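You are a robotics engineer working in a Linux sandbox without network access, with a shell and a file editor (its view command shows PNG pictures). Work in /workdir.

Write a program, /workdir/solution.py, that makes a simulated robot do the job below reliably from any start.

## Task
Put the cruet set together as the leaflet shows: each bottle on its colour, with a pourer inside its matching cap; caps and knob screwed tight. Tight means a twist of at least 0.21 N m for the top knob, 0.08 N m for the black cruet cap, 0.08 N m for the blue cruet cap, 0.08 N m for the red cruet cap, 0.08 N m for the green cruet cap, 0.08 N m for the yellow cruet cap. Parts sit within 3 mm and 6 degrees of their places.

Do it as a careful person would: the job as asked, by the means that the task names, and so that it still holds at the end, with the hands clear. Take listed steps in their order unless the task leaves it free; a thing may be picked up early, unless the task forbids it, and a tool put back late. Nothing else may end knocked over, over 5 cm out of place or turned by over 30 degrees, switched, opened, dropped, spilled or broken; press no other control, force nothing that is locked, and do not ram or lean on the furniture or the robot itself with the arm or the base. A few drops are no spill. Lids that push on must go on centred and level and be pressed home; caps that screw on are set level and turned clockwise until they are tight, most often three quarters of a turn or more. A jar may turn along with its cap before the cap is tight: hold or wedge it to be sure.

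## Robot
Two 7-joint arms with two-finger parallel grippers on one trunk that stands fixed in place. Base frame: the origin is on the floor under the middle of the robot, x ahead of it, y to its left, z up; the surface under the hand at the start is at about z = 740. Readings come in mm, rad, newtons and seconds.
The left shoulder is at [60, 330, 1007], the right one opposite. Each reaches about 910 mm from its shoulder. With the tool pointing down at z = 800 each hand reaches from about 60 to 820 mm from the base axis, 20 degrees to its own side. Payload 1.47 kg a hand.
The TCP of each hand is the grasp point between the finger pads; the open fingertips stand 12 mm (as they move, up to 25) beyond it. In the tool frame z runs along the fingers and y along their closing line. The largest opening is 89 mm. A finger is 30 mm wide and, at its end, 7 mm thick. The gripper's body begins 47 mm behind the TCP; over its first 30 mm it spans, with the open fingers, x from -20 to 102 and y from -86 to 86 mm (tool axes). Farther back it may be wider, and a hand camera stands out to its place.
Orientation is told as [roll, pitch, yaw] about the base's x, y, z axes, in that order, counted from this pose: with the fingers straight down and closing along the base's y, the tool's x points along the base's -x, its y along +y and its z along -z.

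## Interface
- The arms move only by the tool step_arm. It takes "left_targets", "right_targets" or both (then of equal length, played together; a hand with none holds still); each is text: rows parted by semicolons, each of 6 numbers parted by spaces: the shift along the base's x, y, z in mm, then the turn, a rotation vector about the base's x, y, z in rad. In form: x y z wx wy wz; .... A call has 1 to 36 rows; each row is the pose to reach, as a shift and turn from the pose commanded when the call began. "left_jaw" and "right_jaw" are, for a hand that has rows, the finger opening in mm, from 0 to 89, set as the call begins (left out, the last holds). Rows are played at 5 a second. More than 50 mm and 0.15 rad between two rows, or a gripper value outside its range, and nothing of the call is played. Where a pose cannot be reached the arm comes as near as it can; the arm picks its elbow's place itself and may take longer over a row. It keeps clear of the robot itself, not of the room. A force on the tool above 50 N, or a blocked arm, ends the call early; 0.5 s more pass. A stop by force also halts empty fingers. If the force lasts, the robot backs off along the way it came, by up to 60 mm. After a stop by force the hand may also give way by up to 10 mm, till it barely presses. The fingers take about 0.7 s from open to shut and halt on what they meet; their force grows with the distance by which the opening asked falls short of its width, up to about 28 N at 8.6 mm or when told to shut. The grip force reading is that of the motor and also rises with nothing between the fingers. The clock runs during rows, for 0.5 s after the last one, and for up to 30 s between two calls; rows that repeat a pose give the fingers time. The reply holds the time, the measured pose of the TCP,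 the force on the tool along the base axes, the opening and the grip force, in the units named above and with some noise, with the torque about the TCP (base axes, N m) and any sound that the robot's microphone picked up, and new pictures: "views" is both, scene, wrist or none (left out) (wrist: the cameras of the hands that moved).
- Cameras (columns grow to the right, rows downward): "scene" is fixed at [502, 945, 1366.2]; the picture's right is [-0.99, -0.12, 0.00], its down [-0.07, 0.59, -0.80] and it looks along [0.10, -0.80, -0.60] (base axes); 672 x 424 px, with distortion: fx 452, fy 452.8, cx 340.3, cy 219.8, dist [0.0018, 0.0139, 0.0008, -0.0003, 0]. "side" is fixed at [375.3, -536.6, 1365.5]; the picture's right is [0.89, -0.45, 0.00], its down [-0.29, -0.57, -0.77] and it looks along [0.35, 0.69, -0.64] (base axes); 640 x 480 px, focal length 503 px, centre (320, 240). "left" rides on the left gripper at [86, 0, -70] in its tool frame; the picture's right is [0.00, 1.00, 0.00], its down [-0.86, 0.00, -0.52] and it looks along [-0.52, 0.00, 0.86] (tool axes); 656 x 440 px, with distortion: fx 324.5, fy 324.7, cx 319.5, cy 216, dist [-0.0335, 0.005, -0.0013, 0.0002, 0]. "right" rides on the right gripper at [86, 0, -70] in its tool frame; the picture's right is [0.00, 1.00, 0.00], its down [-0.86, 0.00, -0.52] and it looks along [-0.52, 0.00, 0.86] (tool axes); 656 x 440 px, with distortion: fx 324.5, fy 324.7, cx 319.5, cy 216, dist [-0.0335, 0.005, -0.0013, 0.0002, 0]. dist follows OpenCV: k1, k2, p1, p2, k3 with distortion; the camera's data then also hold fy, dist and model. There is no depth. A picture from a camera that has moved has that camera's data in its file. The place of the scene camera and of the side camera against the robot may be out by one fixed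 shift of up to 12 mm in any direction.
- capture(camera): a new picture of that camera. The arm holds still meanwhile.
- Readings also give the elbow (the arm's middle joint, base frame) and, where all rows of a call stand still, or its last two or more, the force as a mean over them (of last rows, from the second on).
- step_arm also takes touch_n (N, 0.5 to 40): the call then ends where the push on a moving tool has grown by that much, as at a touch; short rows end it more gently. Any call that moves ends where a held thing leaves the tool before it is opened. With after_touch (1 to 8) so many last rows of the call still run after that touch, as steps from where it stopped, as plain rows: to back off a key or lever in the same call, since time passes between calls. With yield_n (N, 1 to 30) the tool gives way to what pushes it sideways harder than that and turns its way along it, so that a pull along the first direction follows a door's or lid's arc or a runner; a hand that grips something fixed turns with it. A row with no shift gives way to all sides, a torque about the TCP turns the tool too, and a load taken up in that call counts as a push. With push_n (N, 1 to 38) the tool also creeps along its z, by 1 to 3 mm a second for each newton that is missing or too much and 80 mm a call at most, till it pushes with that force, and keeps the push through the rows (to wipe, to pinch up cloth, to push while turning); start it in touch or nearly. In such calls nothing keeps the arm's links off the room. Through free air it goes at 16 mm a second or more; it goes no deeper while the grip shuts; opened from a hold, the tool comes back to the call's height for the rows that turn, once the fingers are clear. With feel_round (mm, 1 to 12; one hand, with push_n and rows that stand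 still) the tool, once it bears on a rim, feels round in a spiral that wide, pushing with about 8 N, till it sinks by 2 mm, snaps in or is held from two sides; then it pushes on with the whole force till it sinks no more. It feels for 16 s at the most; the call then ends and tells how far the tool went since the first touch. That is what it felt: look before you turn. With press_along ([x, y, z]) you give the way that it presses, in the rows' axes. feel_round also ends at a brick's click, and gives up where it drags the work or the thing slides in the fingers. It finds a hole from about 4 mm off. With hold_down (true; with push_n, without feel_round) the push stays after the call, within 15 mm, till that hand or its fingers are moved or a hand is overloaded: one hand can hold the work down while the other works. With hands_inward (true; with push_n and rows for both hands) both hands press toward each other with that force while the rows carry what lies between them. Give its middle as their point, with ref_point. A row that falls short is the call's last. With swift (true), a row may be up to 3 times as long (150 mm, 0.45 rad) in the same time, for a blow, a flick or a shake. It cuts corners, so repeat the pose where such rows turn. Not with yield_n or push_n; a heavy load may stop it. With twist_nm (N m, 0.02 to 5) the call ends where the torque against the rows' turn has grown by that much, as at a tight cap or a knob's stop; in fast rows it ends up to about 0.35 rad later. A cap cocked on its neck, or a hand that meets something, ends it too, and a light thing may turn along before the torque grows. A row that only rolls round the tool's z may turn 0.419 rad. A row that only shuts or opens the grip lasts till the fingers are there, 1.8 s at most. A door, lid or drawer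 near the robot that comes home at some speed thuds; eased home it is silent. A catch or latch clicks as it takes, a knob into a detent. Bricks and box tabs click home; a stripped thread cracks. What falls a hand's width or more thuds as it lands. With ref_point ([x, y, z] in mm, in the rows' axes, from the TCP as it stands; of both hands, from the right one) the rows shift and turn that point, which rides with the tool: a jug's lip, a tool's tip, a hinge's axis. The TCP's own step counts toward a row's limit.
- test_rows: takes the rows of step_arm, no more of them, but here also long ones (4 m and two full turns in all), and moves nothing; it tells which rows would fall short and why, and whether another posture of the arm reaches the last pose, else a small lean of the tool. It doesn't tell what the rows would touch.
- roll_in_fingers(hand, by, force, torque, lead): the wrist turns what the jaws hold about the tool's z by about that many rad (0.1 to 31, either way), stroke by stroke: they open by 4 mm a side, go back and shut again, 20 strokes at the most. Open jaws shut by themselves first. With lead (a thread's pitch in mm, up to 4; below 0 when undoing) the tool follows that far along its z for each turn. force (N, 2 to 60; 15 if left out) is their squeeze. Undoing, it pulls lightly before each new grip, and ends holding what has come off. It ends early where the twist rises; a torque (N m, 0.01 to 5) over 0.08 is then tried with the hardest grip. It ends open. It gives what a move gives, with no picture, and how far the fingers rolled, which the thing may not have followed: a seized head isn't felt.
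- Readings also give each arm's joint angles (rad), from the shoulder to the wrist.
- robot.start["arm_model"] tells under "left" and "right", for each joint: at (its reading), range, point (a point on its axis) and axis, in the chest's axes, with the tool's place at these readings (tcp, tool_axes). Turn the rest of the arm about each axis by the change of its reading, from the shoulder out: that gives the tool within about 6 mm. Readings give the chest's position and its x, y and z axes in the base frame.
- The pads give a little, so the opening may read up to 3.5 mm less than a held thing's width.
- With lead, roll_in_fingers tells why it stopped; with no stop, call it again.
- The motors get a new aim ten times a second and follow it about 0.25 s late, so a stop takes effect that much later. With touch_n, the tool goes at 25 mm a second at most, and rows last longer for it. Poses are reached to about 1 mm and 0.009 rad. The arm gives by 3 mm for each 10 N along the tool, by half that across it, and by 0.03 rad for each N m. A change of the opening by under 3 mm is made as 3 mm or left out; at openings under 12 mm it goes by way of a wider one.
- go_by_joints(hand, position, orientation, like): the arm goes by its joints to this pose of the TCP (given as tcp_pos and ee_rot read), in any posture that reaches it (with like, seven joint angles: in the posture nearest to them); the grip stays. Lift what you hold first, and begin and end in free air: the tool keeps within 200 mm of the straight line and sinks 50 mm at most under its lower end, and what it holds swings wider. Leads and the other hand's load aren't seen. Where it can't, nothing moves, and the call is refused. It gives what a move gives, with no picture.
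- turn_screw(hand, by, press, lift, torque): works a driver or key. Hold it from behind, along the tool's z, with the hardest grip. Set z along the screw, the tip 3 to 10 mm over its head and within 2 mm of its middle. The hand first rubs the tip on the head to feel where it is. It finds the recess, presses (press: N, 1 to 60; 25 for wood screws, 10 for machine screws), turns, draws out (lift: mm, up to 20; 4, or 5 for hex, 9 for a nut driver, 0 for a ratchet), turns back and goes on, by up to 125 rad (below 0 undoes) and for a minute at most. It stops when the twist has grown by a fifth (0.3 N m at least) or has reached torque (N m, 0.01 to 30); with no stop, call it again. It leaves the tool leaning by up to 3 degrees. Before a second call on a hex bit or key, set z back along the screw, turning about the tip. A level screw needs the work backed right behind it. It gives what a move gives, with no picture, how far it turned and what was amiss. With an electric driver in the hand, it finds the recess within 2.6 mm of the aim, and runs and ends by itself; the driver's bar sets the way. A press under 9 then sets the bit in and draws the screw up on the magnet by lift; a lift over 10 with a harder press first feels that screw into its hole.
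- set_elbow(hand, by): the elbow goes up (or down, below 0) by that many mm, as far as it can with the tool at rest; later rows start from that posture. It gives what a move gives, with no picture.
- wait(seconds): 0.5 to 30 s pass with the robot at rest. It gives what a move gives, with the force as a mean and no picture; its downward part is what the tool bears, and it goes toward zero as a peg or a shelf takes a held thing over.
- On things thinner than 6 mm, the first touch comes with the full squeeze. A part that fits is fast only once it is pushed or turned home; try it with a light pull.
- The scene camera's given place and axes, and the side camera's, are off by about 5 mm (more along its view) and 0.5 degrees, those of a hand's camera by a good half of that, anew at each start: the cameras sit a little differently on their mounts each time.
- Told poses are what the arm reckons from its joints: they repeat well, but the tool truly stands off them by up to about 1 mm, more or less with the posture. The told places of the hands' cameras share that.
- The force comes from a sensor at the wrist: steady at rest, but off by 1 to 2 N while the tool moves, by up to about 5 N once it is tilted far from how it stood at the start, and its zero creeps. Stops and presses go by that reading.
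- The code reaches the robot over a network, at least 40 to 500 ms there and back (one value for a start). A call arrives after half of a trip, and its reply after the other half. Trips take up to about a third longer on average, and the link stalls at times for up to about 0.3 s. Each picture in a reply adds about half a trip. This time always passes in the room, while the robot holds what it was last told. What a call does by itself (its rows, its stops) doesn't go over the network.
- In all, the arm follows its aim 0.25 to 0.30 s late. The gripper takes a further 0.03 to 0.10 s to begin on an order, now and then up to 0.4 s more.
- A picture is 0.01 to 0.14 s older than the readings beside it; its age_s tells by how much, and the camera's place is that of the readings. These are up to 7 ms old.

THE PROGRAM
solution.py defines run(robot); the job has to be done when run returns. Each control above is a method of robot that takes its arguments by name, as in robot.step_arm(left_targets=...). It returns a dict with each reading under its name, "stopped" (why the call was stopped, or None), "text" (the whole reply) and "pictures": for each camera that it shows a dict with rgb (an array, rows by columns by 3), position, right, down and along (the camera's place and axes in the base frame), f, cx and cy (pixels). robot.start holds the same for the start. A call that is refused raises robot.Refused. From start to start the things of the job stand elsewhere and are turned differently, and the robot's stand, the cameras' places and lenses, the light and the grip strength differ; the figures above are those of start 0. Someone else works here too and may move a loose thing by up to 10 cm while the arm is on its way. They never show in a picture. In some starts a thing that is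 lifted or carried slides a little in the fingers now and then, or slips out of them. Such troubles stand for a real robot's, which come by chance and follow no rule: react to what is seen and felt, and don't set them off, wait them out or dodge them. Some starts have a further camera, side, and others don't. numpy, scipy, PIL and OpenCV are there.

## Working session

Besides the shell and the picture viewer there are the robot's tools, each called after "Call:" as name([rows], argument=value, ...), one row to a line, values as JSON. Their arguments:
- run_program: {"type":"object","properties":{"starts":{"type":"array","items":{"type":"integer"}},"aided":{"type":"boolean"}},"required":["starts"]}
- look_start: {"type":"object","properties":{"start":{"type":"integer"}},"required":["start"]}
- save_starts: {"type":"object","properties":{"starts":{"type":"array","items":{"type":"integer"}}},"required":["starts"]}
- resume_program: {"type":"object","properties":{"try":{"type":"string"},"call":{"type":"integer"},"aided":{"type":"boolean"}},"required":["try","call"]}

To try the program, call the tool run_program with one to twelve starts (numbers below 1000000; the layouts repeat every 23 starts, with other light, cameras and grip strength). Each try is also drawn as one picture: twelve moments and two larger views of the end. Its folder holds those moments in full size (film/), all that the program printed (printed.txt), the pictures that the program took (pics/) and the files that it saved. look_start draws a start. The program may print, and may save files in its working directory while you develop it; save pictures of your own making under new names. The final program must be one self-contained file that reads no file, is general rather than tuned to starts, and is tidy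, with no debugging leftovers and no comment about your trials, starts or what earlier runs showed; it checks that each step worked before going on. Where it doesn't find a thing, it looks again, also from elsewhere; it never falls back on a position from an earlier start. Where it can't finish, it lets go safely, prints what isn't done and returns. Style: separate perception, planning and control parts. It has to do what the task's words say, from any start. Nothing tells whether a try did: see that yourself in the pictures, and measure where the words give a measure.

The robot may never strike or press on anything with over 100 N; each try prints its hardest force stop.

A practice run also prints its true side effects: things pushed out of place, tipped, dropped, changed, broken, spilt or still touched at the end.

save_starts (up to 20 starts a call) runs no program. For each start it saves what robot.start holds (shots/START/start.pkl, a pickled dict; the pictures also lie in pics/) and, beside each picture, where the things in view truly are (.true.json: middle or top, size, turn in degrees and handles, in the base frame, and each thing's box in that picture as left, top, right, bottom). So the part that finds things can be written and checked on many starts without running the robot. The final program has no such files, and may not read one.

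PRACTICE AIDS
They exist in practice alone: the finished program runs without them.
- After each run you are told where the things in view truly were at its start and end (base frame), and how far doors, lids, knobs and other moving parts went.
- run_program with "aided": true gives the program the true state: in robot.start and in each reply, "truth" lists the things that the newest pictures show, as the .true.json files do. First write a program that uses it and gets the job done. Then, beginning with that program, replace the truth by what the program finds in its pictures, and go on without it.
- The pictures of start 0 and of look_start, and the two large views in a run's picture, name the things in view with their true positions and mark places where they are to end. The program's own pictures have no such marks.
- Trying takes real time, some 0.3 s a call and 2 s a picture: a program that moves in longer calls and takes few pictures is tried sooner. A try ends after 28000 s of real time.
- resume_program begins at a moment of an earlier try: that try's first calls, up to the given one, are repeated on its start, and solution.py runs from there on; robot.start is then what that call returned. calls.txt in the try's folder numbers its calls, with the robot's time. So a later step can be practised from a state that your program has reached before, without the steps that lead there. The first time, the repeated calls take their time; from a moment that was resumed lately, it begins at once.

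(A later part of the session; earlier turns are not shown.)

```bash
cd /workdir; mkdir -p tmp; python3 -c "
import json,pickle,glob
for s in range(12):
    st=pickle.load(open(f'shots/{s}/start.pkl','rb'))
    print('== start',s, list(st['pictures']), st['left_tcp_pos'], st['right_tcp_pos'], st['chest position'], st['pictures']['scene']['position'], [ (c,p['rgb'].shape,p['f']) for c,p in st['pictures'].items()])
    d=json.load(open(f'shots/{s}/pics/000_scene.true.json'))
    for t in d['things']: print('   ',t['name'],t['centre'],t['size'],t['yaw'],t['tilt'],t['foot_top_z'], {k:v for k,v in t.items() if k not in ('name','centre','size','yaw','tilt','foot_top_z','box')})
"; python3 -c "
import cv2,scipy,numpy,PIL;print(cv2.__version__,scipy.__version__,numpy.__version__,PIL.__version__)"; python3 -c "import torch"; python3 -c "import sklearn"; python3 -c "import matplotlib"; which gcc g++ cc; free -g
```

```text
== start 0 ['scene', 'right', 'left', 'side'] [447.2, 268.0, 1008.1] [423.1, -187.2, 1027.7] [-0.1, 0.1, 1007.2] [ 502.   945.  1366.2] [('scene', (424, 672, 3), 452.0), ('right', (440, 656, 3), 324.5), ('left', (440, 656, 3), 324.5), ('side', (480, 640, 3), 503.2)]
    cruet stand [645.0, 214.0, 815.0] [184.0, 184.0, 150.0] 3.0 0 [740.0, 890.0] {}
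    short sleeve [483.0, 530.0, 768.0] [18.0, 17.0, 36.0] -117.0 0 [750.0, 786.0] {}
    long sleeve [553.0, 571.0, 773.0] [18.0, 17.0, 66.0] -62.0 0 [740.0, 806.0] {}
    ring guard [678.0, 412.0, 760.0] [163.0, 158.0, 20.0] -87.0 0 [750.0, 770.0] {}
    black banded cruet [690.0, -69.0, 798.0] [42.0, 42.0, 97.0] -43.0 0 [750.0, 847.0] {}
    pourer [456.0, -80.0, 753.0] [21.0, 21.0, 26.0] -46.0 0 [740.0, 766.0] {}
    blue banded cruet [509.0, 32.0, 798.0] [42.0, 42.0, 97.0] -87.0 0 [750.0, 847.0] {}
    pourer [748.0, -162.0, 763.0] [21.0, 21.0, 26.0] -131.0 0 [750.0, 776.0] {}
    red banded cruet [683.0, 34.0, 798.0] [42.0, 42.0, 97.0] 61.0 0 [750.0, 847.0] {}
    pourer [601.0, -48.0, 763.0] [21.0, 21.0, 26.0] -7.0 0 [750.0, 776.0] {}
    green banded cruet [560.0, -164.0, 798.0] [42.0, 42.0, 97.0] -109.0 0 [750.0, 847.0] {}
    pourer [797.0, -61.0, 750.0] [21.0, 21.0, 26.0] 154.0 73 [735.0, 766.0] {}
    yellow banded cruet [606.0, 63.0, 798.0] [42.0, 42.0, 97.0] -41.0 0 [750.0, 847.0] {}
    pourer [762.0, -102.0, 763.0] [21.0, 21.0, 26.0] -141.0 0 [750.0, 776.0] {}
    top knob [510.0, 375.0, 763.0] [32.0, 32.0, 26.0] 90.0 0 [750.0, 776.0] {}
    black cruet cap [441.0, -179.0, 755.0] [31.0, 31.0, 33.0] -83.0 90 [737.0, 773.0] {}
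== start 1 ['scene', 'right', 'left', 'side'] [435.2, 295.0, 1018.1] [451.1, -103.8, 1020.2] [-0.1, 0.2, 1007.1] [ 805.9 -270.4 1619.2] [('scene', (424, 672, 3), 459.9), ('right', (440, 656, 3), 324.5), ('left', (440, 656, 3), 324.5), ('side', (480, 640, 3), 659.4)]
    cruet stand [609.0, 264.0, 815.0] [184.0, 184.0, 150.0] -88.0 0 [740.0, 890.0] {}
    short sleeve [547.0, 625.0, 758.0] [18.0, 17.0, 36.0] -65.0 0 [740.0, 776.0] {}
    long sleeve [477.0, 590.0, 783.0] [18.0, 17.0, 66.0] -110.0 0 [750.0, 816.0] {}
    ring guard [649.0, 495.0, 760.0] [163.0, 158.0, 20.0] -90.0 0 [750.0, 770.0] {}
    black banded cruet [497.0, -22.0, 798.0] [42.0, 42.0, 97.0] -99.0 0 [750.0, 847.0] {}
    pourer [528.0, -86.0, 763.0] [21.0, 21.0, 26.0] 171.0 0 [750.0, 776.0] {}
    blue banded cruet [533.0, 174.0, 761.0] [42.0, 42.0, 97.0] -157.0 90 [732.0, 790.0] {}
    pourer [571.0, 32.0, 763.0] [21.0, 21.0, 26.0] -5.0 0 [750.0, 776.0] {}
    red banded cruet [739.0, 116.0, 798.0] [42.0, 42.0, 97.0] 103.0 0 [750.0, 847.0] {}
    pourer [683.0, -118.0, 763.0] [21.0, 21.0, 26.0] -179.0 0 [750.0, 776.0] {}
    green banded cruet [731.0, -19.0, 798.0] [42.0, 42.0, 97.0] 73.0 0 [750.0, 847.0] {}
    pourer [429.0, 36.0, 750.0] [21.0, 21.0, 26.0] 99.0 108 [734.0, 765.0] {}
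    yellow banded cruet [641.0, 79.0, 798.0] [42.0, 42.0, 97.0] 145.0 0 [750.0, 847.0] {}
    pourer [596.0, -21.0, 763.0] [21.0, 21.0, 26.0] -54.0 0 [750.0, 776.0] {}
    top knob [510.0, 425.0, 763.0] [32.0, 32.0, 26.0] 90.0 0 [750.0, 776.0] {}
    black cruet cap [555.0, -133.0, 766.0] [31.0, 31.0, 33.0] 90.0 0 [750.0, 783.0] {}
== start 2 ['scene', 'right', 'left', 'side'] [471.4, 363.4, 1017.9] [449.1, -112.0, 998.0] [-0.1, -0.1, 1007.1] [ 662.9 -479.6 1929.9] [('scene', (424, 672, 3), 581.5), ('right', (440, 656, 3), 324.5), ('left', (440, 656, 3), 324.5), ('side', (480, 640, 3), 659.4)]
    cruet stand [593.0, 252.0, 815.0] [184.0, 184.0, 150.0] -93.0 0 [740.0, 890.0] {}
    short sleeve [455.0, 640.0, 758.0] [18.0, 17.0, 36.0] -13.0 0 [740.0, 776.0] {}
    long sleeve [534.0, 625.0, 773.0] [18.0, 17.0, 66.0] 49.0 0 [740.0, 806.0] {}
    ring guard [667.0, 568.0, 760.0] [163.0, 158.0, 20.0] 180.0 0 [750.0, 770.0] {}
    black banded cruet [665.0, 5.0, 798.0] [42.0, 42.0, 97.0] -90.0 0 [750.0, 847.0] {}
    pourer [805.0, -3.0, 750.0] [21.0, 21.0, 26.0] -69.0 108 [732.0, 768.0] {}
    blue banded cruet [542.0, 76.0, 798.0] [42.0, 42.0, 97.0] 77.0 0 [750.0, 847.0] {}
    pourer [434.0, -30.0, 750.0] [21.0, 21.0, 26.0] 146.0 73 [735.0, 766.0] {}
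    red banded cruet [739.0, 191.0, 788.0] [42.0, 42.0, 97.0] -148.0 0 [740.0, 837.0] {}
    pourer [636.0, -48.0, 763.0] [21.0, 21.0, 26.0] -34.0 0 [750.0, 776.0] {}
    green banded cruet [565.0, 5.0, 798.0] [42.0, 42.0, 97.0] -90.0 0 [750.0, 847.0] {}
    pourer [722.0, -19.0, 763.0] [21.0, 21.0, 26.0] -59.0 0 [750.0, 776.0] {}
    yellow banded cruet [624.0, 108.0, 798.0] [42.0, 42.0, 97.0] -58.0 0 [750.0, 847.0] {}
    pourer [710.0, -67.0, 763.0] [21.0, 21.0, 26.0] 92.0 0 [750.0, 776.0] {}
    top knob [510.0, 425.0, 763.0] [32.0, 32.0, 26.0] 90.0 0 [750.0, 776.0] {}
    black cruet cap [441.0, -135.0, 755.0] [31.0, 31.0, 33.0] 96.0 90 [737.0, 773.0] {}
== start 3 ['scene', 'right', 'left', 'side'] [429.7, 173.0, 1076.1] [445.5, -124.2, 1002.1] [-0.1, 0.2, 1007.2] [ 150.5  816.9 1428.2] [('scene', (424, 672, 3), 472.2), ('right', (440, 656, 3), 324.5), ('left', (440, 656, 3), 324.5), ('side', (480, 640, 3), 659.4)]
    cruet stand [591.0, 204.0, 815.0] [184.0, 184.0, 150.0] -91.0 0 [740.0, 890.0] {}
    short sleeve [563.0, 588.0, 749.0] [18.0, 17.0, 36.0] -1.0 90 [740.0, 757.0] {}
    long sleeve [529.0, 570.0, 773.0] [18.0, 17.0, 66.0] 149.0 0 [740.0, 806.0] {}
    ring guard [667.0, 408.0, 760.0] [163.0, 158.0, 20.0] -6.0 0 [750.0, 770.0] {}
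    black banded cruet [713.0, -63.0, 798.0] [42.0, 42.0, 97.0] -23.0 0 [750.0, 847.0] {}
    pourer [696.0, -8.0, 763.0] [21.0, 21.0, 26.0] -139.0 0 [750.0, 776.0] {}
    blue banded cruet [515.0, 30.0, 798.0] [42.0, 42.0, 97.0] -90.0 0 [750.0, 847.0] {}
    pourer [517.0, -53.0, 763.0] [21.0, 21.0, 26.0] 90.0 0 [750.0, 776.0] {}
    red banded cruet [726.0, 95.0, 788.0] [42.0, 42.0, 97.0] -91.0 0 [740.0, 837.0] {}
    pourer [609.0, -196.0, 763.0] [21.0, 21.0, 26.0] -4.0 0 [750.0, 776.0] {}
    green banded cruet [568.0, -55.0, 798.0] [42.0, 42.0, 97.0] 108.0 0 [750.0, 847.0] {}
    pourer [675.0, -120.0, 763.0] [21.0, 21.0, 26.0] -90.0 0 [750.0, 776.0] {}
    yellow banded cruet [649.0, 66.0, 798.0] [42.0, 42.0, 97.0] -1.0 0 [750.0, 847.0] {}
    pourer [623.0, -73.0, 763.0] [21.0, 21.0, 26.0] 85.0 0 [750.0, 776.0] {}
    top knob [533.0, 372.0, 763.0] [32.0, 32.0, 26.0] -172.0 0 [750.0, 776.0] {}
    black cruet cap [555.0, -183.0, 766.0] [31.0, 31.0, 33.0] 90.0 0 [750.0, 783.0] {}
== start 4 ['scene', 'right', 'left', 'side'] [357.4, 160.2, 1090.5] [447.2, -670.8, 1018.9] [-0.2, 0.1, 1007.0] [ 235.7 -689.3 1722.3] [('scene', (424, 672, 3), 581.5), ('right', (440, 656, 3), 324.5), ('left', (440, 656, 3), 324.5), ('side', (480, 640, 3), 529.0)]
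    cruet stand [591.0, 159.0, 815.0] [184.0, 184.0, 150.0] -85.0 0 [740.0, 890.0] {}
    short sleeve [629.0, 529.0, 749.0] [18.0, 17.0, 36.0] 178.0 90 [740.0, 757.0] {}
    long sleeve [581.0, 524.0, 773.0] [18.0, 17.0, 66.0] -65.0 0 [740.0, 806.0] {}
    ring guard [649.0, 395.0, 760.0] [163.0, 158.0, 20.0] -90.0 0 [750.0, 770.0] {}
    black banded cruet [665.0, -87.0, 798.0] [42.0, 42.0, 97.0] -88.0 0 [750.0, 847.0] {}
    pourer [742.0, -210.0, 763.0] [21.0, 21.0, 26.0] 177.0 0 [750.0, 776.0] {}
    blue banded cruet [554.0, 13.0, 798.0] [42.0, 42.0, 97.0] 10.0 0 [750.0, 847.0] {}
    pourer [708.0, -147.0, 763.0] [21.0, 21.0, 26.0] -51.0 0 [750.0, 776.0] {}
    red banded cruet [745.0, 103.0, 788.0] [42.0, 42.0, 97.0] -92.0 0 [740.0, 837.0] {}
    pourer [458.0, -137.0, 753.0] [21.0, 21.0, 26.0] -173.0 0 [740.0, 766.0] {}
    green banded cruet [511.0, -94.0, 798.0] [42.0, 42.0, 97.0] 101.0 0 [750.0, 847.0] {}
    pourer [653.0, -148.0, 763.0] [21.0, 21.0, 26.0] -155.0 0 [750.0, 776.0] {}
    yellow banded cruet [644.0, 1.0, 798.0] [42.0, 42.0, 97.0] 49.0 0 [750.0, 847.0] {}
    pourer [590.0, -107.0, 763.0] [21.0, 21.0, 26.0] -4.0 0 [750.0, 776.0] {}
    top knob [510.0, 325.0, 763.0] [32.0, 32.0, 26.0] 90.0 0 [750.0, 776.0] {}
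    black cruet cap [438.0, -73.0, 755.0] [31.0, 31.0, 33.0] -78.0 89 [733.0, 777.0] {}
== start 5 ['scene', 'right', 'left', 'side'] [426.8, 321.9, 1023.3] [511.0, -84.8, 987.9] [0.2, 0.0, 1007.3] [ 683.1  757.8 1660. ] [('scene', (424, 672, 3), 438.6), ('right', (440, 656, 3), 324.5), ('left', (440, 656, 3), 324.5), ('side', (480, 640, 3), 659.4)]
    cruet stand [608.0, 261.0, 815.0] [184.0, 184.0, 150.0] -5.0 0 [740.0, 890.0] {}
    short sleeve [505.0, 508.0, 768.0] [18.0, 17.0, 36.0] -41.0 0 [750.0, 786.0] {}
    long sleeve [569.0, 635.0, 773.0] [18.0, 17.0, 66.0] -96.0 0 [740.0, 806.0] {}
    ring guard [634.0, 493.0, 760.0] [163.0, 158.0, 20.0] 90.0 0 [750.0, 770.0] {}
    black banded cruet [665.0, 5.0, 798.0] [42.0, 42.0, 97.0] -90.0 0 [750.0, 847.0] {}
    pourer [617.0, 19.0, 763.0] [21.0, 21.0, 26.0] -128.0 0 [750.0, 776.0] {}
    blue banded cruet [553.0, 99.0, 798.0] [42.0, 42.0, 97.0] -156.0 0 [750.0, 847.0] {}
    pourer [487.0, 31.0, 763.0] [21.0, 21.0, 26.0] 155.0 0 [750.0, 776.0] {}
    red banded cruet [701.0, 101.0, 798.0] [42.0, 42.0, 97.0] -54.0 0 [750.0, 847.0] {}
    pourer [723.0, 30.0, 763.0] [21.0, 21.0, 26.0] -27.0 0 [750.0, 776.0] {}
    green banded cruet [565.0, 5.0, 798.0] [42.0, 42.0, 97.0] -90.0 0 [750.0, 847.0] {}
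    pourer [573.0, -76.0, 763.0] [21.0, 21.0, 26.0] -26.0 0 [750.0, 776.0] {}
    yellow banded cruet [629.0, 105.0, 798.0] [42.0, 42.0, 97.0] 174.0 0 [750.0, 847.0] {}
    pourer [761.0, 36.0, 763.0] [21.0, 21.0, 26.0] -2.0 0 [750.0, 776.0] {}
    top knob [510.0, 425.0, 763.0] [32.0, 32.0, 26.0] 90.0 0 [750.0, 776.0] {}
    black cruet cap [519.0, -100.0, 766.0] [31.0, 31.0, 33.0] -172.0 0 [750.0, 783.0] {}
== start 6 ['scene', 'right', 'left', 'side'] [356.7, 162.6, 1092.0] [420.1, -194.7, 1074.8] [-0.2, -0.0, 1007.0] [ 132.2  696.8 1563.1] [('scene', (424, 672, 3), 512.1), ('right', (440, 656, 3), 324.5), ('left', (440, 656, 3), 324.5), ('side', (480, 640, 3), 477.3)]
    cruet stand [572.0, 102.0, 815.0] [184.0, 184.0, 150.0] 75.0 0 [740.0, 890.0] {}
    short sleeve [672.0, 304.0, 768.0] [18.0, 17.0, 36.0] 103.0 0 [750.0, 786.0] {}
    long sleeve [557.0, 378.0, 783.0] [18.0, 17.0, 66.0] -97.0 0 [750.0, 816.0] {}
    ring guard [687.0, 455.0, 760.0] [163.0, 158.0, 20.0] 70.0 0 [750.0, 770.0] {}
    black banded cruet [686.0, -132.0, 798.0] [42.0, 42.0, 97.0] 130.0 0 [750.0, 847.0] {}
    pourer [768.0, -142.0, 763.0] [21.0, 21.0, 26.0] 173.0 0 [750.0, 776.0] {}
    blue banded cruet [565.0, -70.0, 798.0] [42.0, 42.0, 97.0] -90.0 0 [750.0, 847.0] {}
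    pourer [584.0, -237.0, 763.0] [21.0, 21.0, 26.0] -121.0 0 [750.0, 776.0] {}
    red banded cruet [779.0, 96.0, 788.0] [42.0, 42.0, 97.0] 59.0 0 [740.0, 837.0] {}
    pourer [538.0, -167.0, 763.0] [21.0, 21.0, 26.0] 106.0 0 [750.0, 776.0] {}
    green banded cruet [615.0, -145.0, 798.0] [42.0, 42.0, 97.0] -90.0 0 [750.0, 847.0] {}
    pourer [704.0, -210.0, 763.0] [21.0, 21.0, 26.0] 178.0 0 [750.0, 776.0] {}
    yellow banded cruet [695.0, -56.0, 798.0] [42.0, 42.0, 97.0] -155.0 0 [750.0, 847.0] {}
    pourer [792.0, -190.0, 763.0] [21.0, 21.0, 26.0] -9.0 0 [750.0, 776.0] {}
    top knob [560.0, 275.0, 763.0] [32.0, 32.0, 26.0] 90.0 0 [750.0, 776.0] {}
    black cruet cap [646.0, -200.0, 766.0] [31.0, 31.0, 33.0] -62.0 0 [750.0, 783.0] {}
== start 7 ['scene', 'right', 'left', 'side'] [363.9, 145.4, 1084.7] [449.0, -113.0, 983.0] [0.1, -0.1, 1007.2] [ 241.3 1233.7 1560.4] [('scene', (424, 672, 3), 581.5), ('right', (440, 656, 3), 324.5), ('left', (440, 656, 3), 324.5), ('side', (480, 640, 3), 526.2)]
    cruet stand [639.0, 200.0, 815.0] [184.0, 184.0, 150.0] -101.0 0 [740.0, 890.0] {}
    short sleeve [500.0, 557.0, 768.0] [18.0, 17.0, 36.0] -87.0 0 [750.0, 786.0] {}
    long sleeve [457.0, 587.0, 773.0] [18.0, 17.0, 66.0] 140.0 0 [740.0, 806.0] {}
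    ring guard [649.0, 537.0, 760.0] [163.0, 158.0, 20.0] 1.0 0 [750.0, 770.0] {}
    black banded cruet [558.0, -204.0, 798.0] [42.0, 42.0, 97.0] 120.0 0 [750.0, 847.0] {}
    pourer [648.0, -85.0, 763.0] [21.0, 21.0, 26.0] -15.0 0 [750.0, 776.0] {}
    blue banded cruet [515.0, 30.0, 798.0] [42.0, 42.0, 97.0] -90.0 0 [750.0, 847.0] {}
    pourer [613.0, -39.0, 763.0] [21.0, 21.0, 26.0] -40.0 0 [750.0, 776.0] {}
    red banded cruet [676.0, 32.0, 798.0] [42.0, 42.0, 97.0] -66.0 0 [750.0, 847.0] {}
    pourer [753.0, -18.0, 763.0] [21.0, 21.0, 26.0] -117.0 0 [750.0, 776.0] {}
    green banded cruet [522.0, -74.0, 798.0] [42.0, 42.0, 97.0] 174.0 0 [750.0, 847.0] {}
    pourer [570.0, -48.0, 763.0] [21.0, 21.0, 26.0] 175.0 0 [750.0, 776.0] {}
    yellow banded cruet [615.0, 30.0, 798.0] [42.0, 42.0, 97.0] -90.0 0 [750.0, 847.0] {}
    pourer [747.0, -81.0, 763.0] [21.0, 21.0, 26.0] 107.0 0 [750.0, 776.0] {}
    top knob [510.0, 375.0, 763.0] [32.0, 32.0, 26.0] 90.0 0 [750.0, 776.0] {}
    black cruet cap [584.0, -130.0, 766.0] [31.0, 31.0, 33.0] 121.0 0 [750.0, 783.0] {}
== start 8 ['scene', 'right', 'left', 'side'] [436.5, 152.6, 1058.9] [491.2, -289.3, 986.8] [0.0, -0.1, 1007.0] [ 693.8 -651.7 1382.9] [('scene', (424, 672, 3), 475.0), ('right', (440, 656, 3), 324.5), ('left', (440, 656, 3), 324.5), ('side', (480, 640, 3), 659.4)]
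    cruet stand [585.0, 100.0, 815.0] [184.0, 184.0, 150.0] -90.0 0 [740.0, 890.0] {}
    short sleeve [502.0, 482.0, 749.0] [18.0, 17.0, 36.0] -173.0 90 [737.0, 760.0] {}
    long sleeve [475.0, 478.0, 773.0] [18.0, 17.0, 66.0] -176.0 0 [740.0, 806.0] {}
    ring guard [648.0, 307.0, 760.0] [163.0, 158.0, 20.0] 92.0 0 [750.0, 770.0] {}
    black banded cruet [665.0, -145.0, 798.0] [42.0, 42.0, 97.0] -90.0 0 [750.0, 847.0] {}
    pourer [633.0, -231.0, 763.0] [21.0, 21.0, 26.0] 58.0 0 [750.0, 776.0] {}
    blue banded cruet [515.0, -70.0, 798.0] [42.0, 42.0, 97.0] -90.0 0 [750.0, 847.0] {}
    pourer [531.0, -245.0, 763.0] [21.0, 21.0, 26.0] -100.0 0 [750.0, 776.0] {}
    red banded cruet [733.0, 34.0, 760.0] [42.0, 42.0, 97.0] -5.0 90 [731.0, 790.0] {}
    pourer [557.0, -288.0, 763.0] [21.0, 21.0, 26.0] 143.0 0 [750.0, 776.0] {}
    green banded cruet [591.0, -161.0, 798.0] [42.0, 42.0, 97.0] -120.0 0 [750.0, 847.0] {}
    pourer [634.0, -297.0, 763.0] [21.0, 21.0, 26.0] 6.0 0 [750.0, 776.0] {}
    yellow banded cruet [615.0, -70.0, 798.0] [42.0, 42.0, 97.0] -90.0 0 [750.0, 847.0] {}
    pourer [716.0, -192.0, 763.0] [21.0, 21.0, 26.0] 104.0 0 [750.0, 776.0] {}
    top knob [510.0, 275.0, 763.0] [32.0, 32.0, 26.0] 90.0 0 [750.0, 776.0] {}
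    black cruet cap [481.0, -133.0, 766.0] [31.0, 31.0, 33.0] 77.0 0 [750.0, 783.0] {}
== start 9 ['scene', 'right', 'left', 'side'] [486.2, 246.1, 997.0] [451.3, -103.1, 1012.2] [-0.0, -0.2, 1006.9] [ 412.7 -511.4 1485.1] [('scene', (424, 672, 3), 518.4), ('right', (440, 656, 3), 324.5), ('left', (440, 656, 3), 324.5), ('side', (480, 640, 3), 659.4)]
    cruet stand [635.0, 200.0, 815.0] [184.0, 184.0, 150.0] -90.0 0 [740.0, 890.0] {}
    short sleeve [632.0, 472.0, 768.0] [18.0, 17.0, 36.0] -58.0 0 [750.0, 786.0] {}
    long sleeve [661.0, 575.0, 773.0] [18.0, 17.0, 66.0] 168.0 0 [740.0, 806.0] {}
    ring guard [745.0, 444.0, 760.0] [163.0, 158.0, 20.0] 93.0 0 [750.0, 770.0] {}
    black banded cruet [715.0, -45.0, 798.0] [42.0, 42.0, 97.0] -90.0 0 [750.0, 847.0] {}
    pourer [552.0, -75.0, 763.0] [21.0, 21.0, 26.0] -23.0 0 [750.0, 776.0] {}
    blue banded cruet [565.0, 30.0, 798.0] [42.0, 42.0, 97.0] -90.0 0 [750.0, 847.0] {}
    pourer [579.0, -19.0, 763.0] [21.0, 21.0, 26.0] -60.0 0 [750.0, 776.0] {}
    red banded cruet [778.0, 137.0, 760.0] [42.0, 42.0, 97.0] -178.0 90 [731.0, 790.0] {}
    pourer [525.0, -33.0, 763.0] [21.0, 21.0, 26.0] 24.0 0 [750.0, 776.0] {}
    green banded cruet [803.0, -45.0, 798.0] [42.0, 42.0, 97.0] -24.0 0 [750.0, 847.0] {}
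    pourer [626.0, -117.0, 763.0] [21.0, 21.0, 26.0] -89.0 0 [750.0, 776.0] {}
    yellow banded cruet [658.0, 57.0, 798.0] [42.0, 42.0, 97.0] -133.0 0 [750.0, 847.0] {}
    pourer [634.0, -79.0, 763.0] [21.0, 21.0, 26.0] 7.0 0 [750.0, 776.0] {}
    top knob [600.0, 362.0, 763.0] [32.0, 32.0, 26.0] -157.0 0 [750.0, 776.0] {}
    black cruet cap [658.0, -25.0, 766.0] [31.0, 31.0, 33.0] 128.0 0 [750.0, 783.0] {}
== start 10 ['scene', 'right', 'left', 'side'] [413.1, 358.5, 1020.9] [459.9, -53.4, 1019.0] [-0.2, 0.1, 1006.9] [ 734.5 -183.6 1637.8] [('scene', (424, 672, 3), 469.3), ('right', (440, 656, 3), 324.5), ('left', (440, 656, 3), 324.5), ('side', (480, 640, 3), 448.6)]
    cruet stand [586.0, 315.0, 815.0] [184.0, 184.0, 150.0] -91.0 0 [740.0, 890.0] {}
    short sleeve [482.0, 680.0, 758.0] [18.0, 17.0, 36.0] -138.0 0 [740.0, 776.0] {}
    long sleeve [473.0, 557.0, 783.0] [18.0, 17.0, 66.0] -119.0 0 [750.0, 816.0] {}
    ring guard [648.0, 655.0, 760.0] [163.0, 158.0, 20.0] 73.0 0 [750.0, 770.0] {}
    black banded cruet [690.0, -54.0, 798.0] [42.0, 42.0, 97.0] 122.0 0 [750.0, 847.0] {}
    pourer [724.0, 26.0, 763.0] [21.0, 21.0, 26.0] -105.0 0 [750.0, 776.0] {}
    blue banded cruet [515.0, 130.0, 798.0] [42.0, 42.0, 97.0] -90.0 0 [750.0, 847.0] {}
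    pourer [468.0, 83.0, 763.0] [21.0, 21.0, 26.0] 176.0 0 [750.0, 776.0] {}
    red banded cruet [751.0, 191.0, 788.0] [42.0, 42.0, 97.0] -69.0 0 [740.0, 837.0] {}
    pourer [475.0, -3.0, 763.0] [21.0, 21.0, 26.0] 176.0 0 [750.0, 776.0] {}
    green banded cruet [540.0, 60.0, 798.0] [42.0, 42.0, 97.0] -159.0 0 [750.0, 847.0] {}
    pourer [779.0, 53.0, 751.0] [21.0, 21.0, 26.0] -74.0 75 [733.0, 768.0] {}
    yellow banded cruet [615.0, 130.0, 798.0] [42.0, 42.0, 97.0] -90.0 0 [750.0, 847.0] {}
    pourer [673.0, 4.0, 763.0] [21.0, 21.0, 26.0] 104.0 0 [750.0, 776.0] {}
    top knob [631.0, 463.0, 763.0] [32.0, 32.0, 26.0] -124.0 0 [750.0, 776.0] {}
    black cruet cap [666.0, 96.0, 766.0] [31.0, 31.0, 33.0] -93.0 0 [750.0, 783.0] {}
== start 11 ['scene', 'right', 'left', 'side'] [435.9, 155.3, 1013.8] [416.1, -202.9, 1025.9] [-0.0, -0.0, 1006.8] [ 432.2  568.6 1639.3] [('scene', (424, 672, 3), 450.0), ('right', (440, 656, 3), 324.5), ('left', (440, 656, 3), 324.5), ('side', (480, 640, 3), 659.4)]
    cruet stand [707.0, 108.0, 815.0] [184.0, 184.0, 150.0] 170.0 0 [740.0, 890.0] {}
    short sleeve [675.0, 455.0, 768.0] [18.0, 17.0, 36.0] 112.0 0 [750.0, 786.0] {}
    long sleeve [576.0, 440.0, 783.0] [18.0, 17.0, 66.0] 74.0 0 [750.0, 816.0] {}
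    ring guard [699.0, 345.0, 760.0] [163.0, 158.0, 20.0] -90.0 0 [750.0, 770.0] {}
    black banded cruet [715.0, -145.0, 798.0] [42.0, 42.0, 97.0] -90.0 0 [750.0, 847.0] {}
    pourer [811.0, -237.0, 763.0] [21.0, 21.0, 26.0] 19.0 0 [750.0, 776.0] {}
    blue banded cruet [601.0, -63.0, 798.0] [42.0, 42.0, 97.0] -145.0 0 [750.0, 847.0] {}
    pourer [704.0, -237.0, 763.0] [21.0, 21.0, 26.0] 149.0 0 [750.0, 776.0] {}
    red banded cruet [753.0, -53.0, 798.0] [42.0, 42.0, 97.0] 89.0 0 [750.0, 847.0] {}
    pourer [665.0, -220.0, 763.0] [21.0, 21.0, 26.0] -90.0 0 [750.0, 776.0] {}
    green banded cruet [530.0, -287.0, 798.0] [42.0, 42.0, 97.0] -21.0 0 [750.0, 847.0] {}
    pourer [658.0, -152.0, 763.0] [21.0, 21.0, 26.0] 39.0 0 [750.0, 776.0] {}
    yellow banded cruet [665.0, -70.0, 798.0] [42.0, 42.0, 97.0] -90.0 0 [750.0, 847.0] {}
    pourer [538.0, -175.0, 763.0] [21.0, 21.0, 26.0] -144.0 0 [750.0, 776.0] {}
    top knob [560.0, 275.0, 763.0] [32.0, 32.0, 26.0] 90.0 0 [750.0, 776.0] {}
    black cruet cap [754.0, -231.0, 766.0] [31.0, 31.0, 33.0] 83.0 0 [750.0, 783.0] {}
4.12.0 1.16.1 2.3.5 12.3.0
               total        used        free      shared  buff/cache   available
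Mem:               3           0           3           0           0           3
Swap:              0           0           0Traceback (most recent call last):
  File "<string>", line 1, in <module>
    import torch
ModuleNotFoundError: No module named 'torch'
Traceback (most recent call last):
  File "<string>", line 1, in <module>
    import sklearn
ModuleNotFoundError: No module named 'sklearn'
Traceback (most recent call last):
  File "<string>", line 1, in <module>
    import matplotlib
ModuleNotFoundError: No module named 'matplotlib'
which: no gcc in (/usr/local/sbin:/usr/local/bin:/usr/sbin:/usr/bin:/sbin:/bin)
which: no g++ in (/usr/local/sbin:/usr/local/bin:/usr/sbin:/usr/bin:/sbin:/bin)
which: no cc in (/usr/local/sbin:/usr/local/bin:/usr/sbin:/usr/bin:/sbin:/bin)
```

```bash
cd /workdir; python3 -c "
import pickle,cv2,numpy as np
for name,rng in (('a',range(0,6)),('b',range(6,12))):
    ims=[]
    for s in rng:
        st=pickle.load(open(f'shots/{s}/start.pkl','rb'))
        ims.append(cv2.resize(st['pictures']['scene']['rgb'],(660,440)))
    im=np.vstack([np.hstack(ims[i:i+3]) for i in (0,3)])
    cv2.imwrite(f'tmp/scenes_{name}.png',im[...,::-1])
"
```

```text
(no output)
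```

View /workdir/tmp/scenes_a.png

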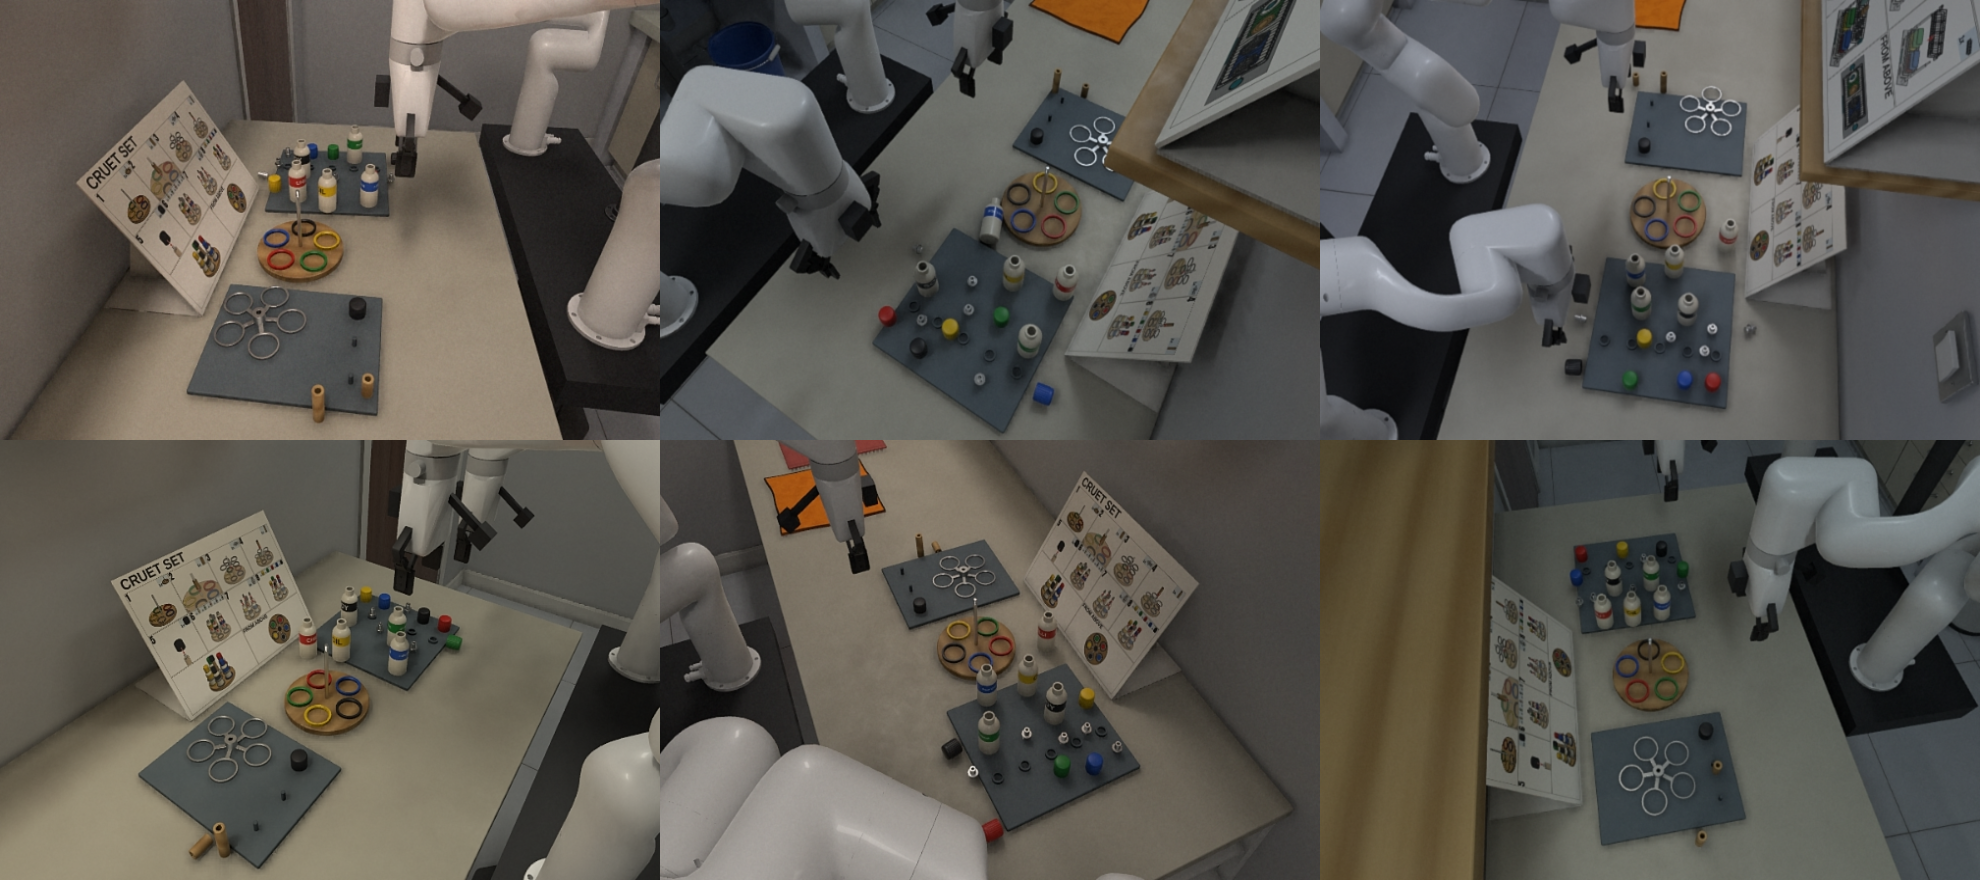

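View /workdir/tmp/scenes_b.png

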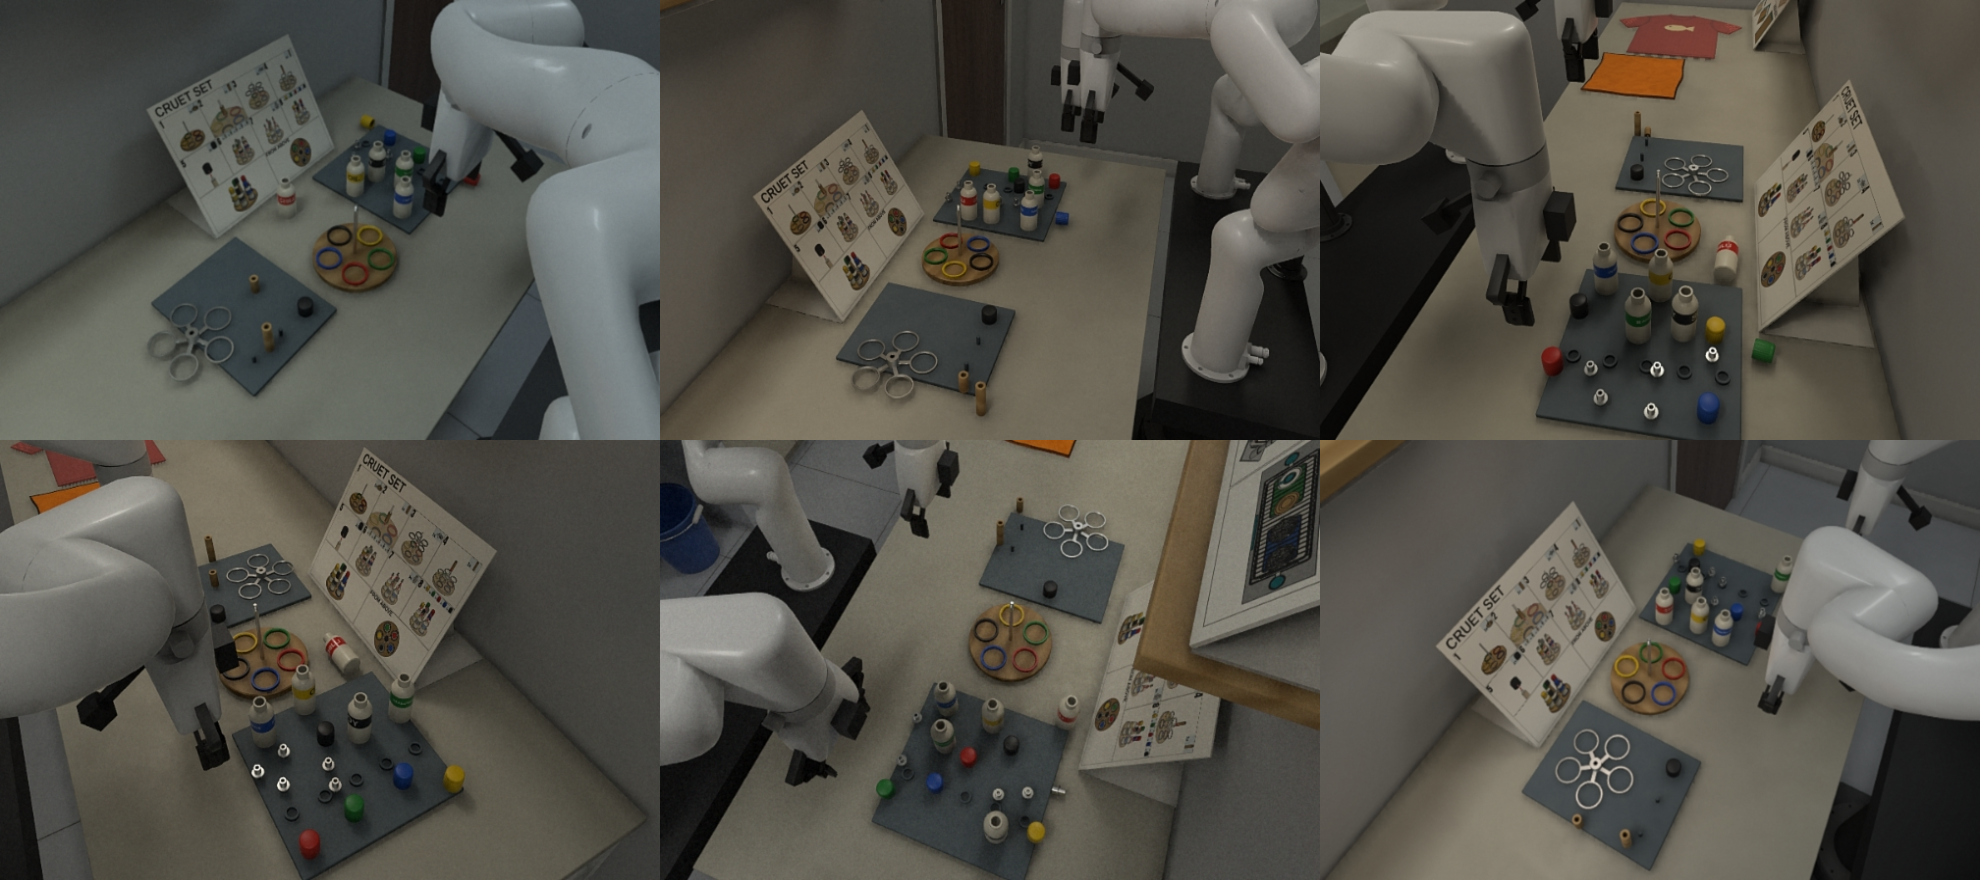

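Call:
look_start(start=1)

```text
t: 0.0
left_tcp_pos: [435.2, 295.0, 1018.1]
left_ee_rot: [0.0, 0.0, 0.0]
left_force: [0.0, 0.0, 0.0]
left_wrist_torque: [0.0, 0.0, 0.0]
left_width: 88.9
left_grip_force: 0.2
left_joint angles: [0.955, -0.476, -0.719, 2.225, -0.318, 1.3, -2.759]
left_elbow: [31.1, 430.8, 1286.0]
right_tcp_pos: [451.1, -103.8, 1020.2]
right_ee_rot: [0.0, 0.0, 0.0]
right_force: [0.0, 0.0, 0.0]
right_wrist_torque: [0.0, 0.0, 0.0]
right_width: 88.9
right_grip_force: 0.0
right_joint angles: [0.527, -0.087, -0.003, 1.986, 0.0, 1.244, -2.616]
right_elbow: [83.0, -316.9, 1303.1]
chest position: [-0.1, 0.2, 1007.1]
chest axes: [[1.0, 0.0, 0.0], [0.0, 1.0, 0.0], [0.0, 0.0, 1.0]]
pictures: runs/002_start1/pics/000_scene.png, runs/002_start1/pics/000_right.png, runs/002_start1/pics/000_left.png, runs/002_start1/pics/000_side.png
```

View /workdir/runs/002_start1/pics/000_side.png

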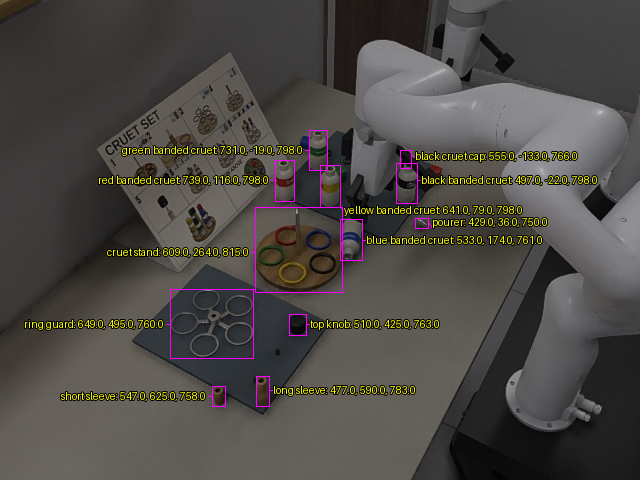

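```bash
cd /workdir; python3 -c "
import pickle,cv2,numpy as np
for name,rng in (('a',range(0,6)),('b',range(6,12))):
    ims=[]
    for s in rng:
        st=pickle.load(open(f'shots/{s}/start.pkl','rb'))
        ims.append(cv2.resize(st['pictures']['side']['rgb'],(640,480)))
    im=np.vstack([np.hstack(ims[i:i+3]) for i in (0,3)])
    cv2.imwrite(f'tmp/sides_{name}.png',im[...,::-1])
"
```

```text
(no output)
```

View /workdir/tmp/sides_a.png

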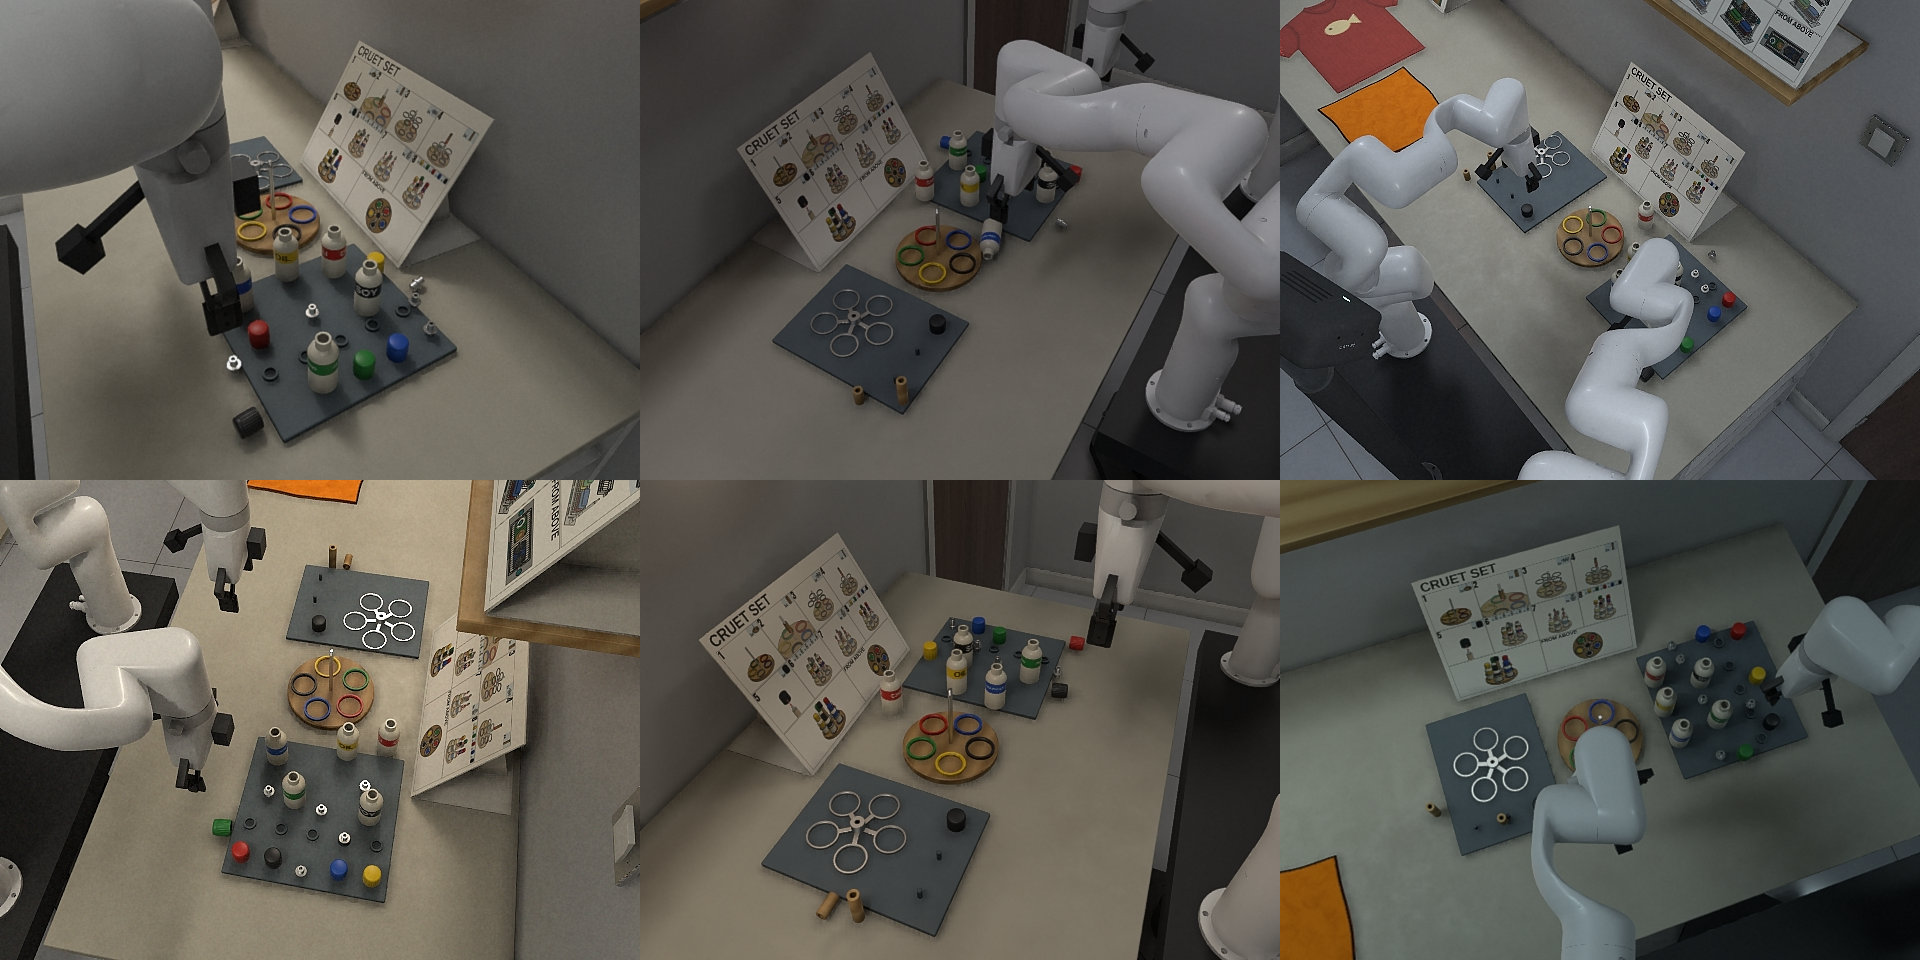

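```bash
cd /workdir; mkdir -p dev; cat > dev/base.py <<'EOF'
import numpy as np, cv2, pickle
from scipy.spatial.transform import Rotation as Rot
R0=np.diag([-1.,1,-1])
def rpy(r,p,y): return Rot.from_euler('xyz',[r,p,y]).as_matrix()@R0
class X:
    def __init__(s,robot):
        s.r=robot; s.last=robot.start; s.n=0
    def pose(s,h):
        return np.array(s.last[h+'_tcp_pos'],float), rpy(*s.last[h+'_ee_rot'])
    def rows(s,h,wps,step=40,astep=0.14):
        p0,Q0=s.pose(h); p,Q=p0,Q0; out=[]
        for pn,Qn in wps:
            pn=np.array(pn,float); Qn=Q if Qn is None else Qn
            rv=Rot.from_matrix(Qn@Q.T).as_rotvec()
            n=max(1,int(np.ceil(max(np.linalg.norm(pn-p)/step,np.linalg.norm(rv)/astep))))
            for i in range(1,n+1):
                out.append((p+(pn-p)*i/n, Rot.from_rotvec(rv*i/n).as_matrix()@Q))
            p,Q=pn,Qn
        return out
    def move(s,h,wps,step=40,astep=0.14,jaw=None,show=False,**kw):
        rows=s.rows(h,wps,step,astep)
        while rows:
            p0,Q0=s.pose(h)
            t='; '.join(' '.join('%.4f'%v for v in np.r_[p-p0,Rot.from_matrix(Q@Q0.T).as_rotvec()]) for p,Q in rows[:36])
            a={h+'_targets':t}
            if jaw is not None: a[h+'_jaw']=jaw
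            s.last=s.r.step_arm(**a,**kw); rows=rows[36:]
            if s.last['stopped']: print('STOPPED',s.last['stopped']); break
        if show: print(s.last['text'])
        s.brief(h)
        return s.last
    def brief(s,h):
        l=s.last; print(h,'t',l['t'],l[h+'_tcp_pos'],l[h+'_ee_rot'],'F',l[h+'_force'],'T',l[h+'_wrist_torque'],'w',l[h+'_width'],l[h+'_grip_force'],'q',l[h+'_joint angles'])
    def jaw(s,h,w,n=1):
        s.last=s.r.step_arm(**{h+'_targets':'; '.join(['0 0 0 0 0 0']*n),h+'_jaw':w}); s.brief(h); return s.last
    def cap(s,c,name=None):
        r=s.r.capture(camera=c); s.n+=1
        pickle.dump({k:v for k,v in r.items() if k not in ('left','right','scene','side')},open(f'cap_{name or s.n}.pkl','wb'))
        return r
EOF
cat > dev/e1.py <<'EOF'
def run(robot):
    x=X(robot)
    print([m for m in dir(robot) if not m.startswith('_')])
    x.move('left',[((640,180,1010),rpy(0,-0.15,0))],show=True); r=x.cap('left'); print(r['text']); print(r.keys())
    for y in (270,170,70):
        x.move('left',[((800,y,1000),rpy(0,-0.15,0))]); x.cap('left')
    for y in (70,170,270):
        x.move('left',[((770,y,930),rpy(0,0.0,0))]); x.cap('left')
    x.cap('scene'); x.cap('side')
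    x.move('left',[((640,270,1010),rpy(0,0,0))])
    x.move('left',[((700,410,850),rpy(0,0.0,0))]); x.cap('left')
    x.move('left',[((700,410,900),rpy(0,0.5,0))]); x.cap('left')
    x.move('left',[((660,214,960),rpy(0,0.0,0)),((660,214,920),rpy(0,0.0,0))]); x.cap('left')
    x.move('left',[((540,540,920),rpy(0,0.0,0)),((540,540,840),rpy(0,0.0,0))]); x.cap('left')
    x.move('left',[((520,375,820),rpy(0,0.0,0))]); x.cap('left')
    x.move('right',[((460,-80,790),rpy(0,0,0))]); x.cap('right')
    x.move('right',[((445,-179,810),rpy(0,0,0))]); x.cap('right')
    x.move('right',[((445,-179,800),rpy(0,0,1.5))]); x.cap('right')
    x.move('right',[((445,-179,800),rpy(0,0,0)),((445,-179,800),rpy(0,0,-1.5))],show=True); x.cap('right')
    x.cap('scene'); x.cap('side')
EOF
cat dev/base.py dev/e1.py > solution.py
```

```text
(no output)
```

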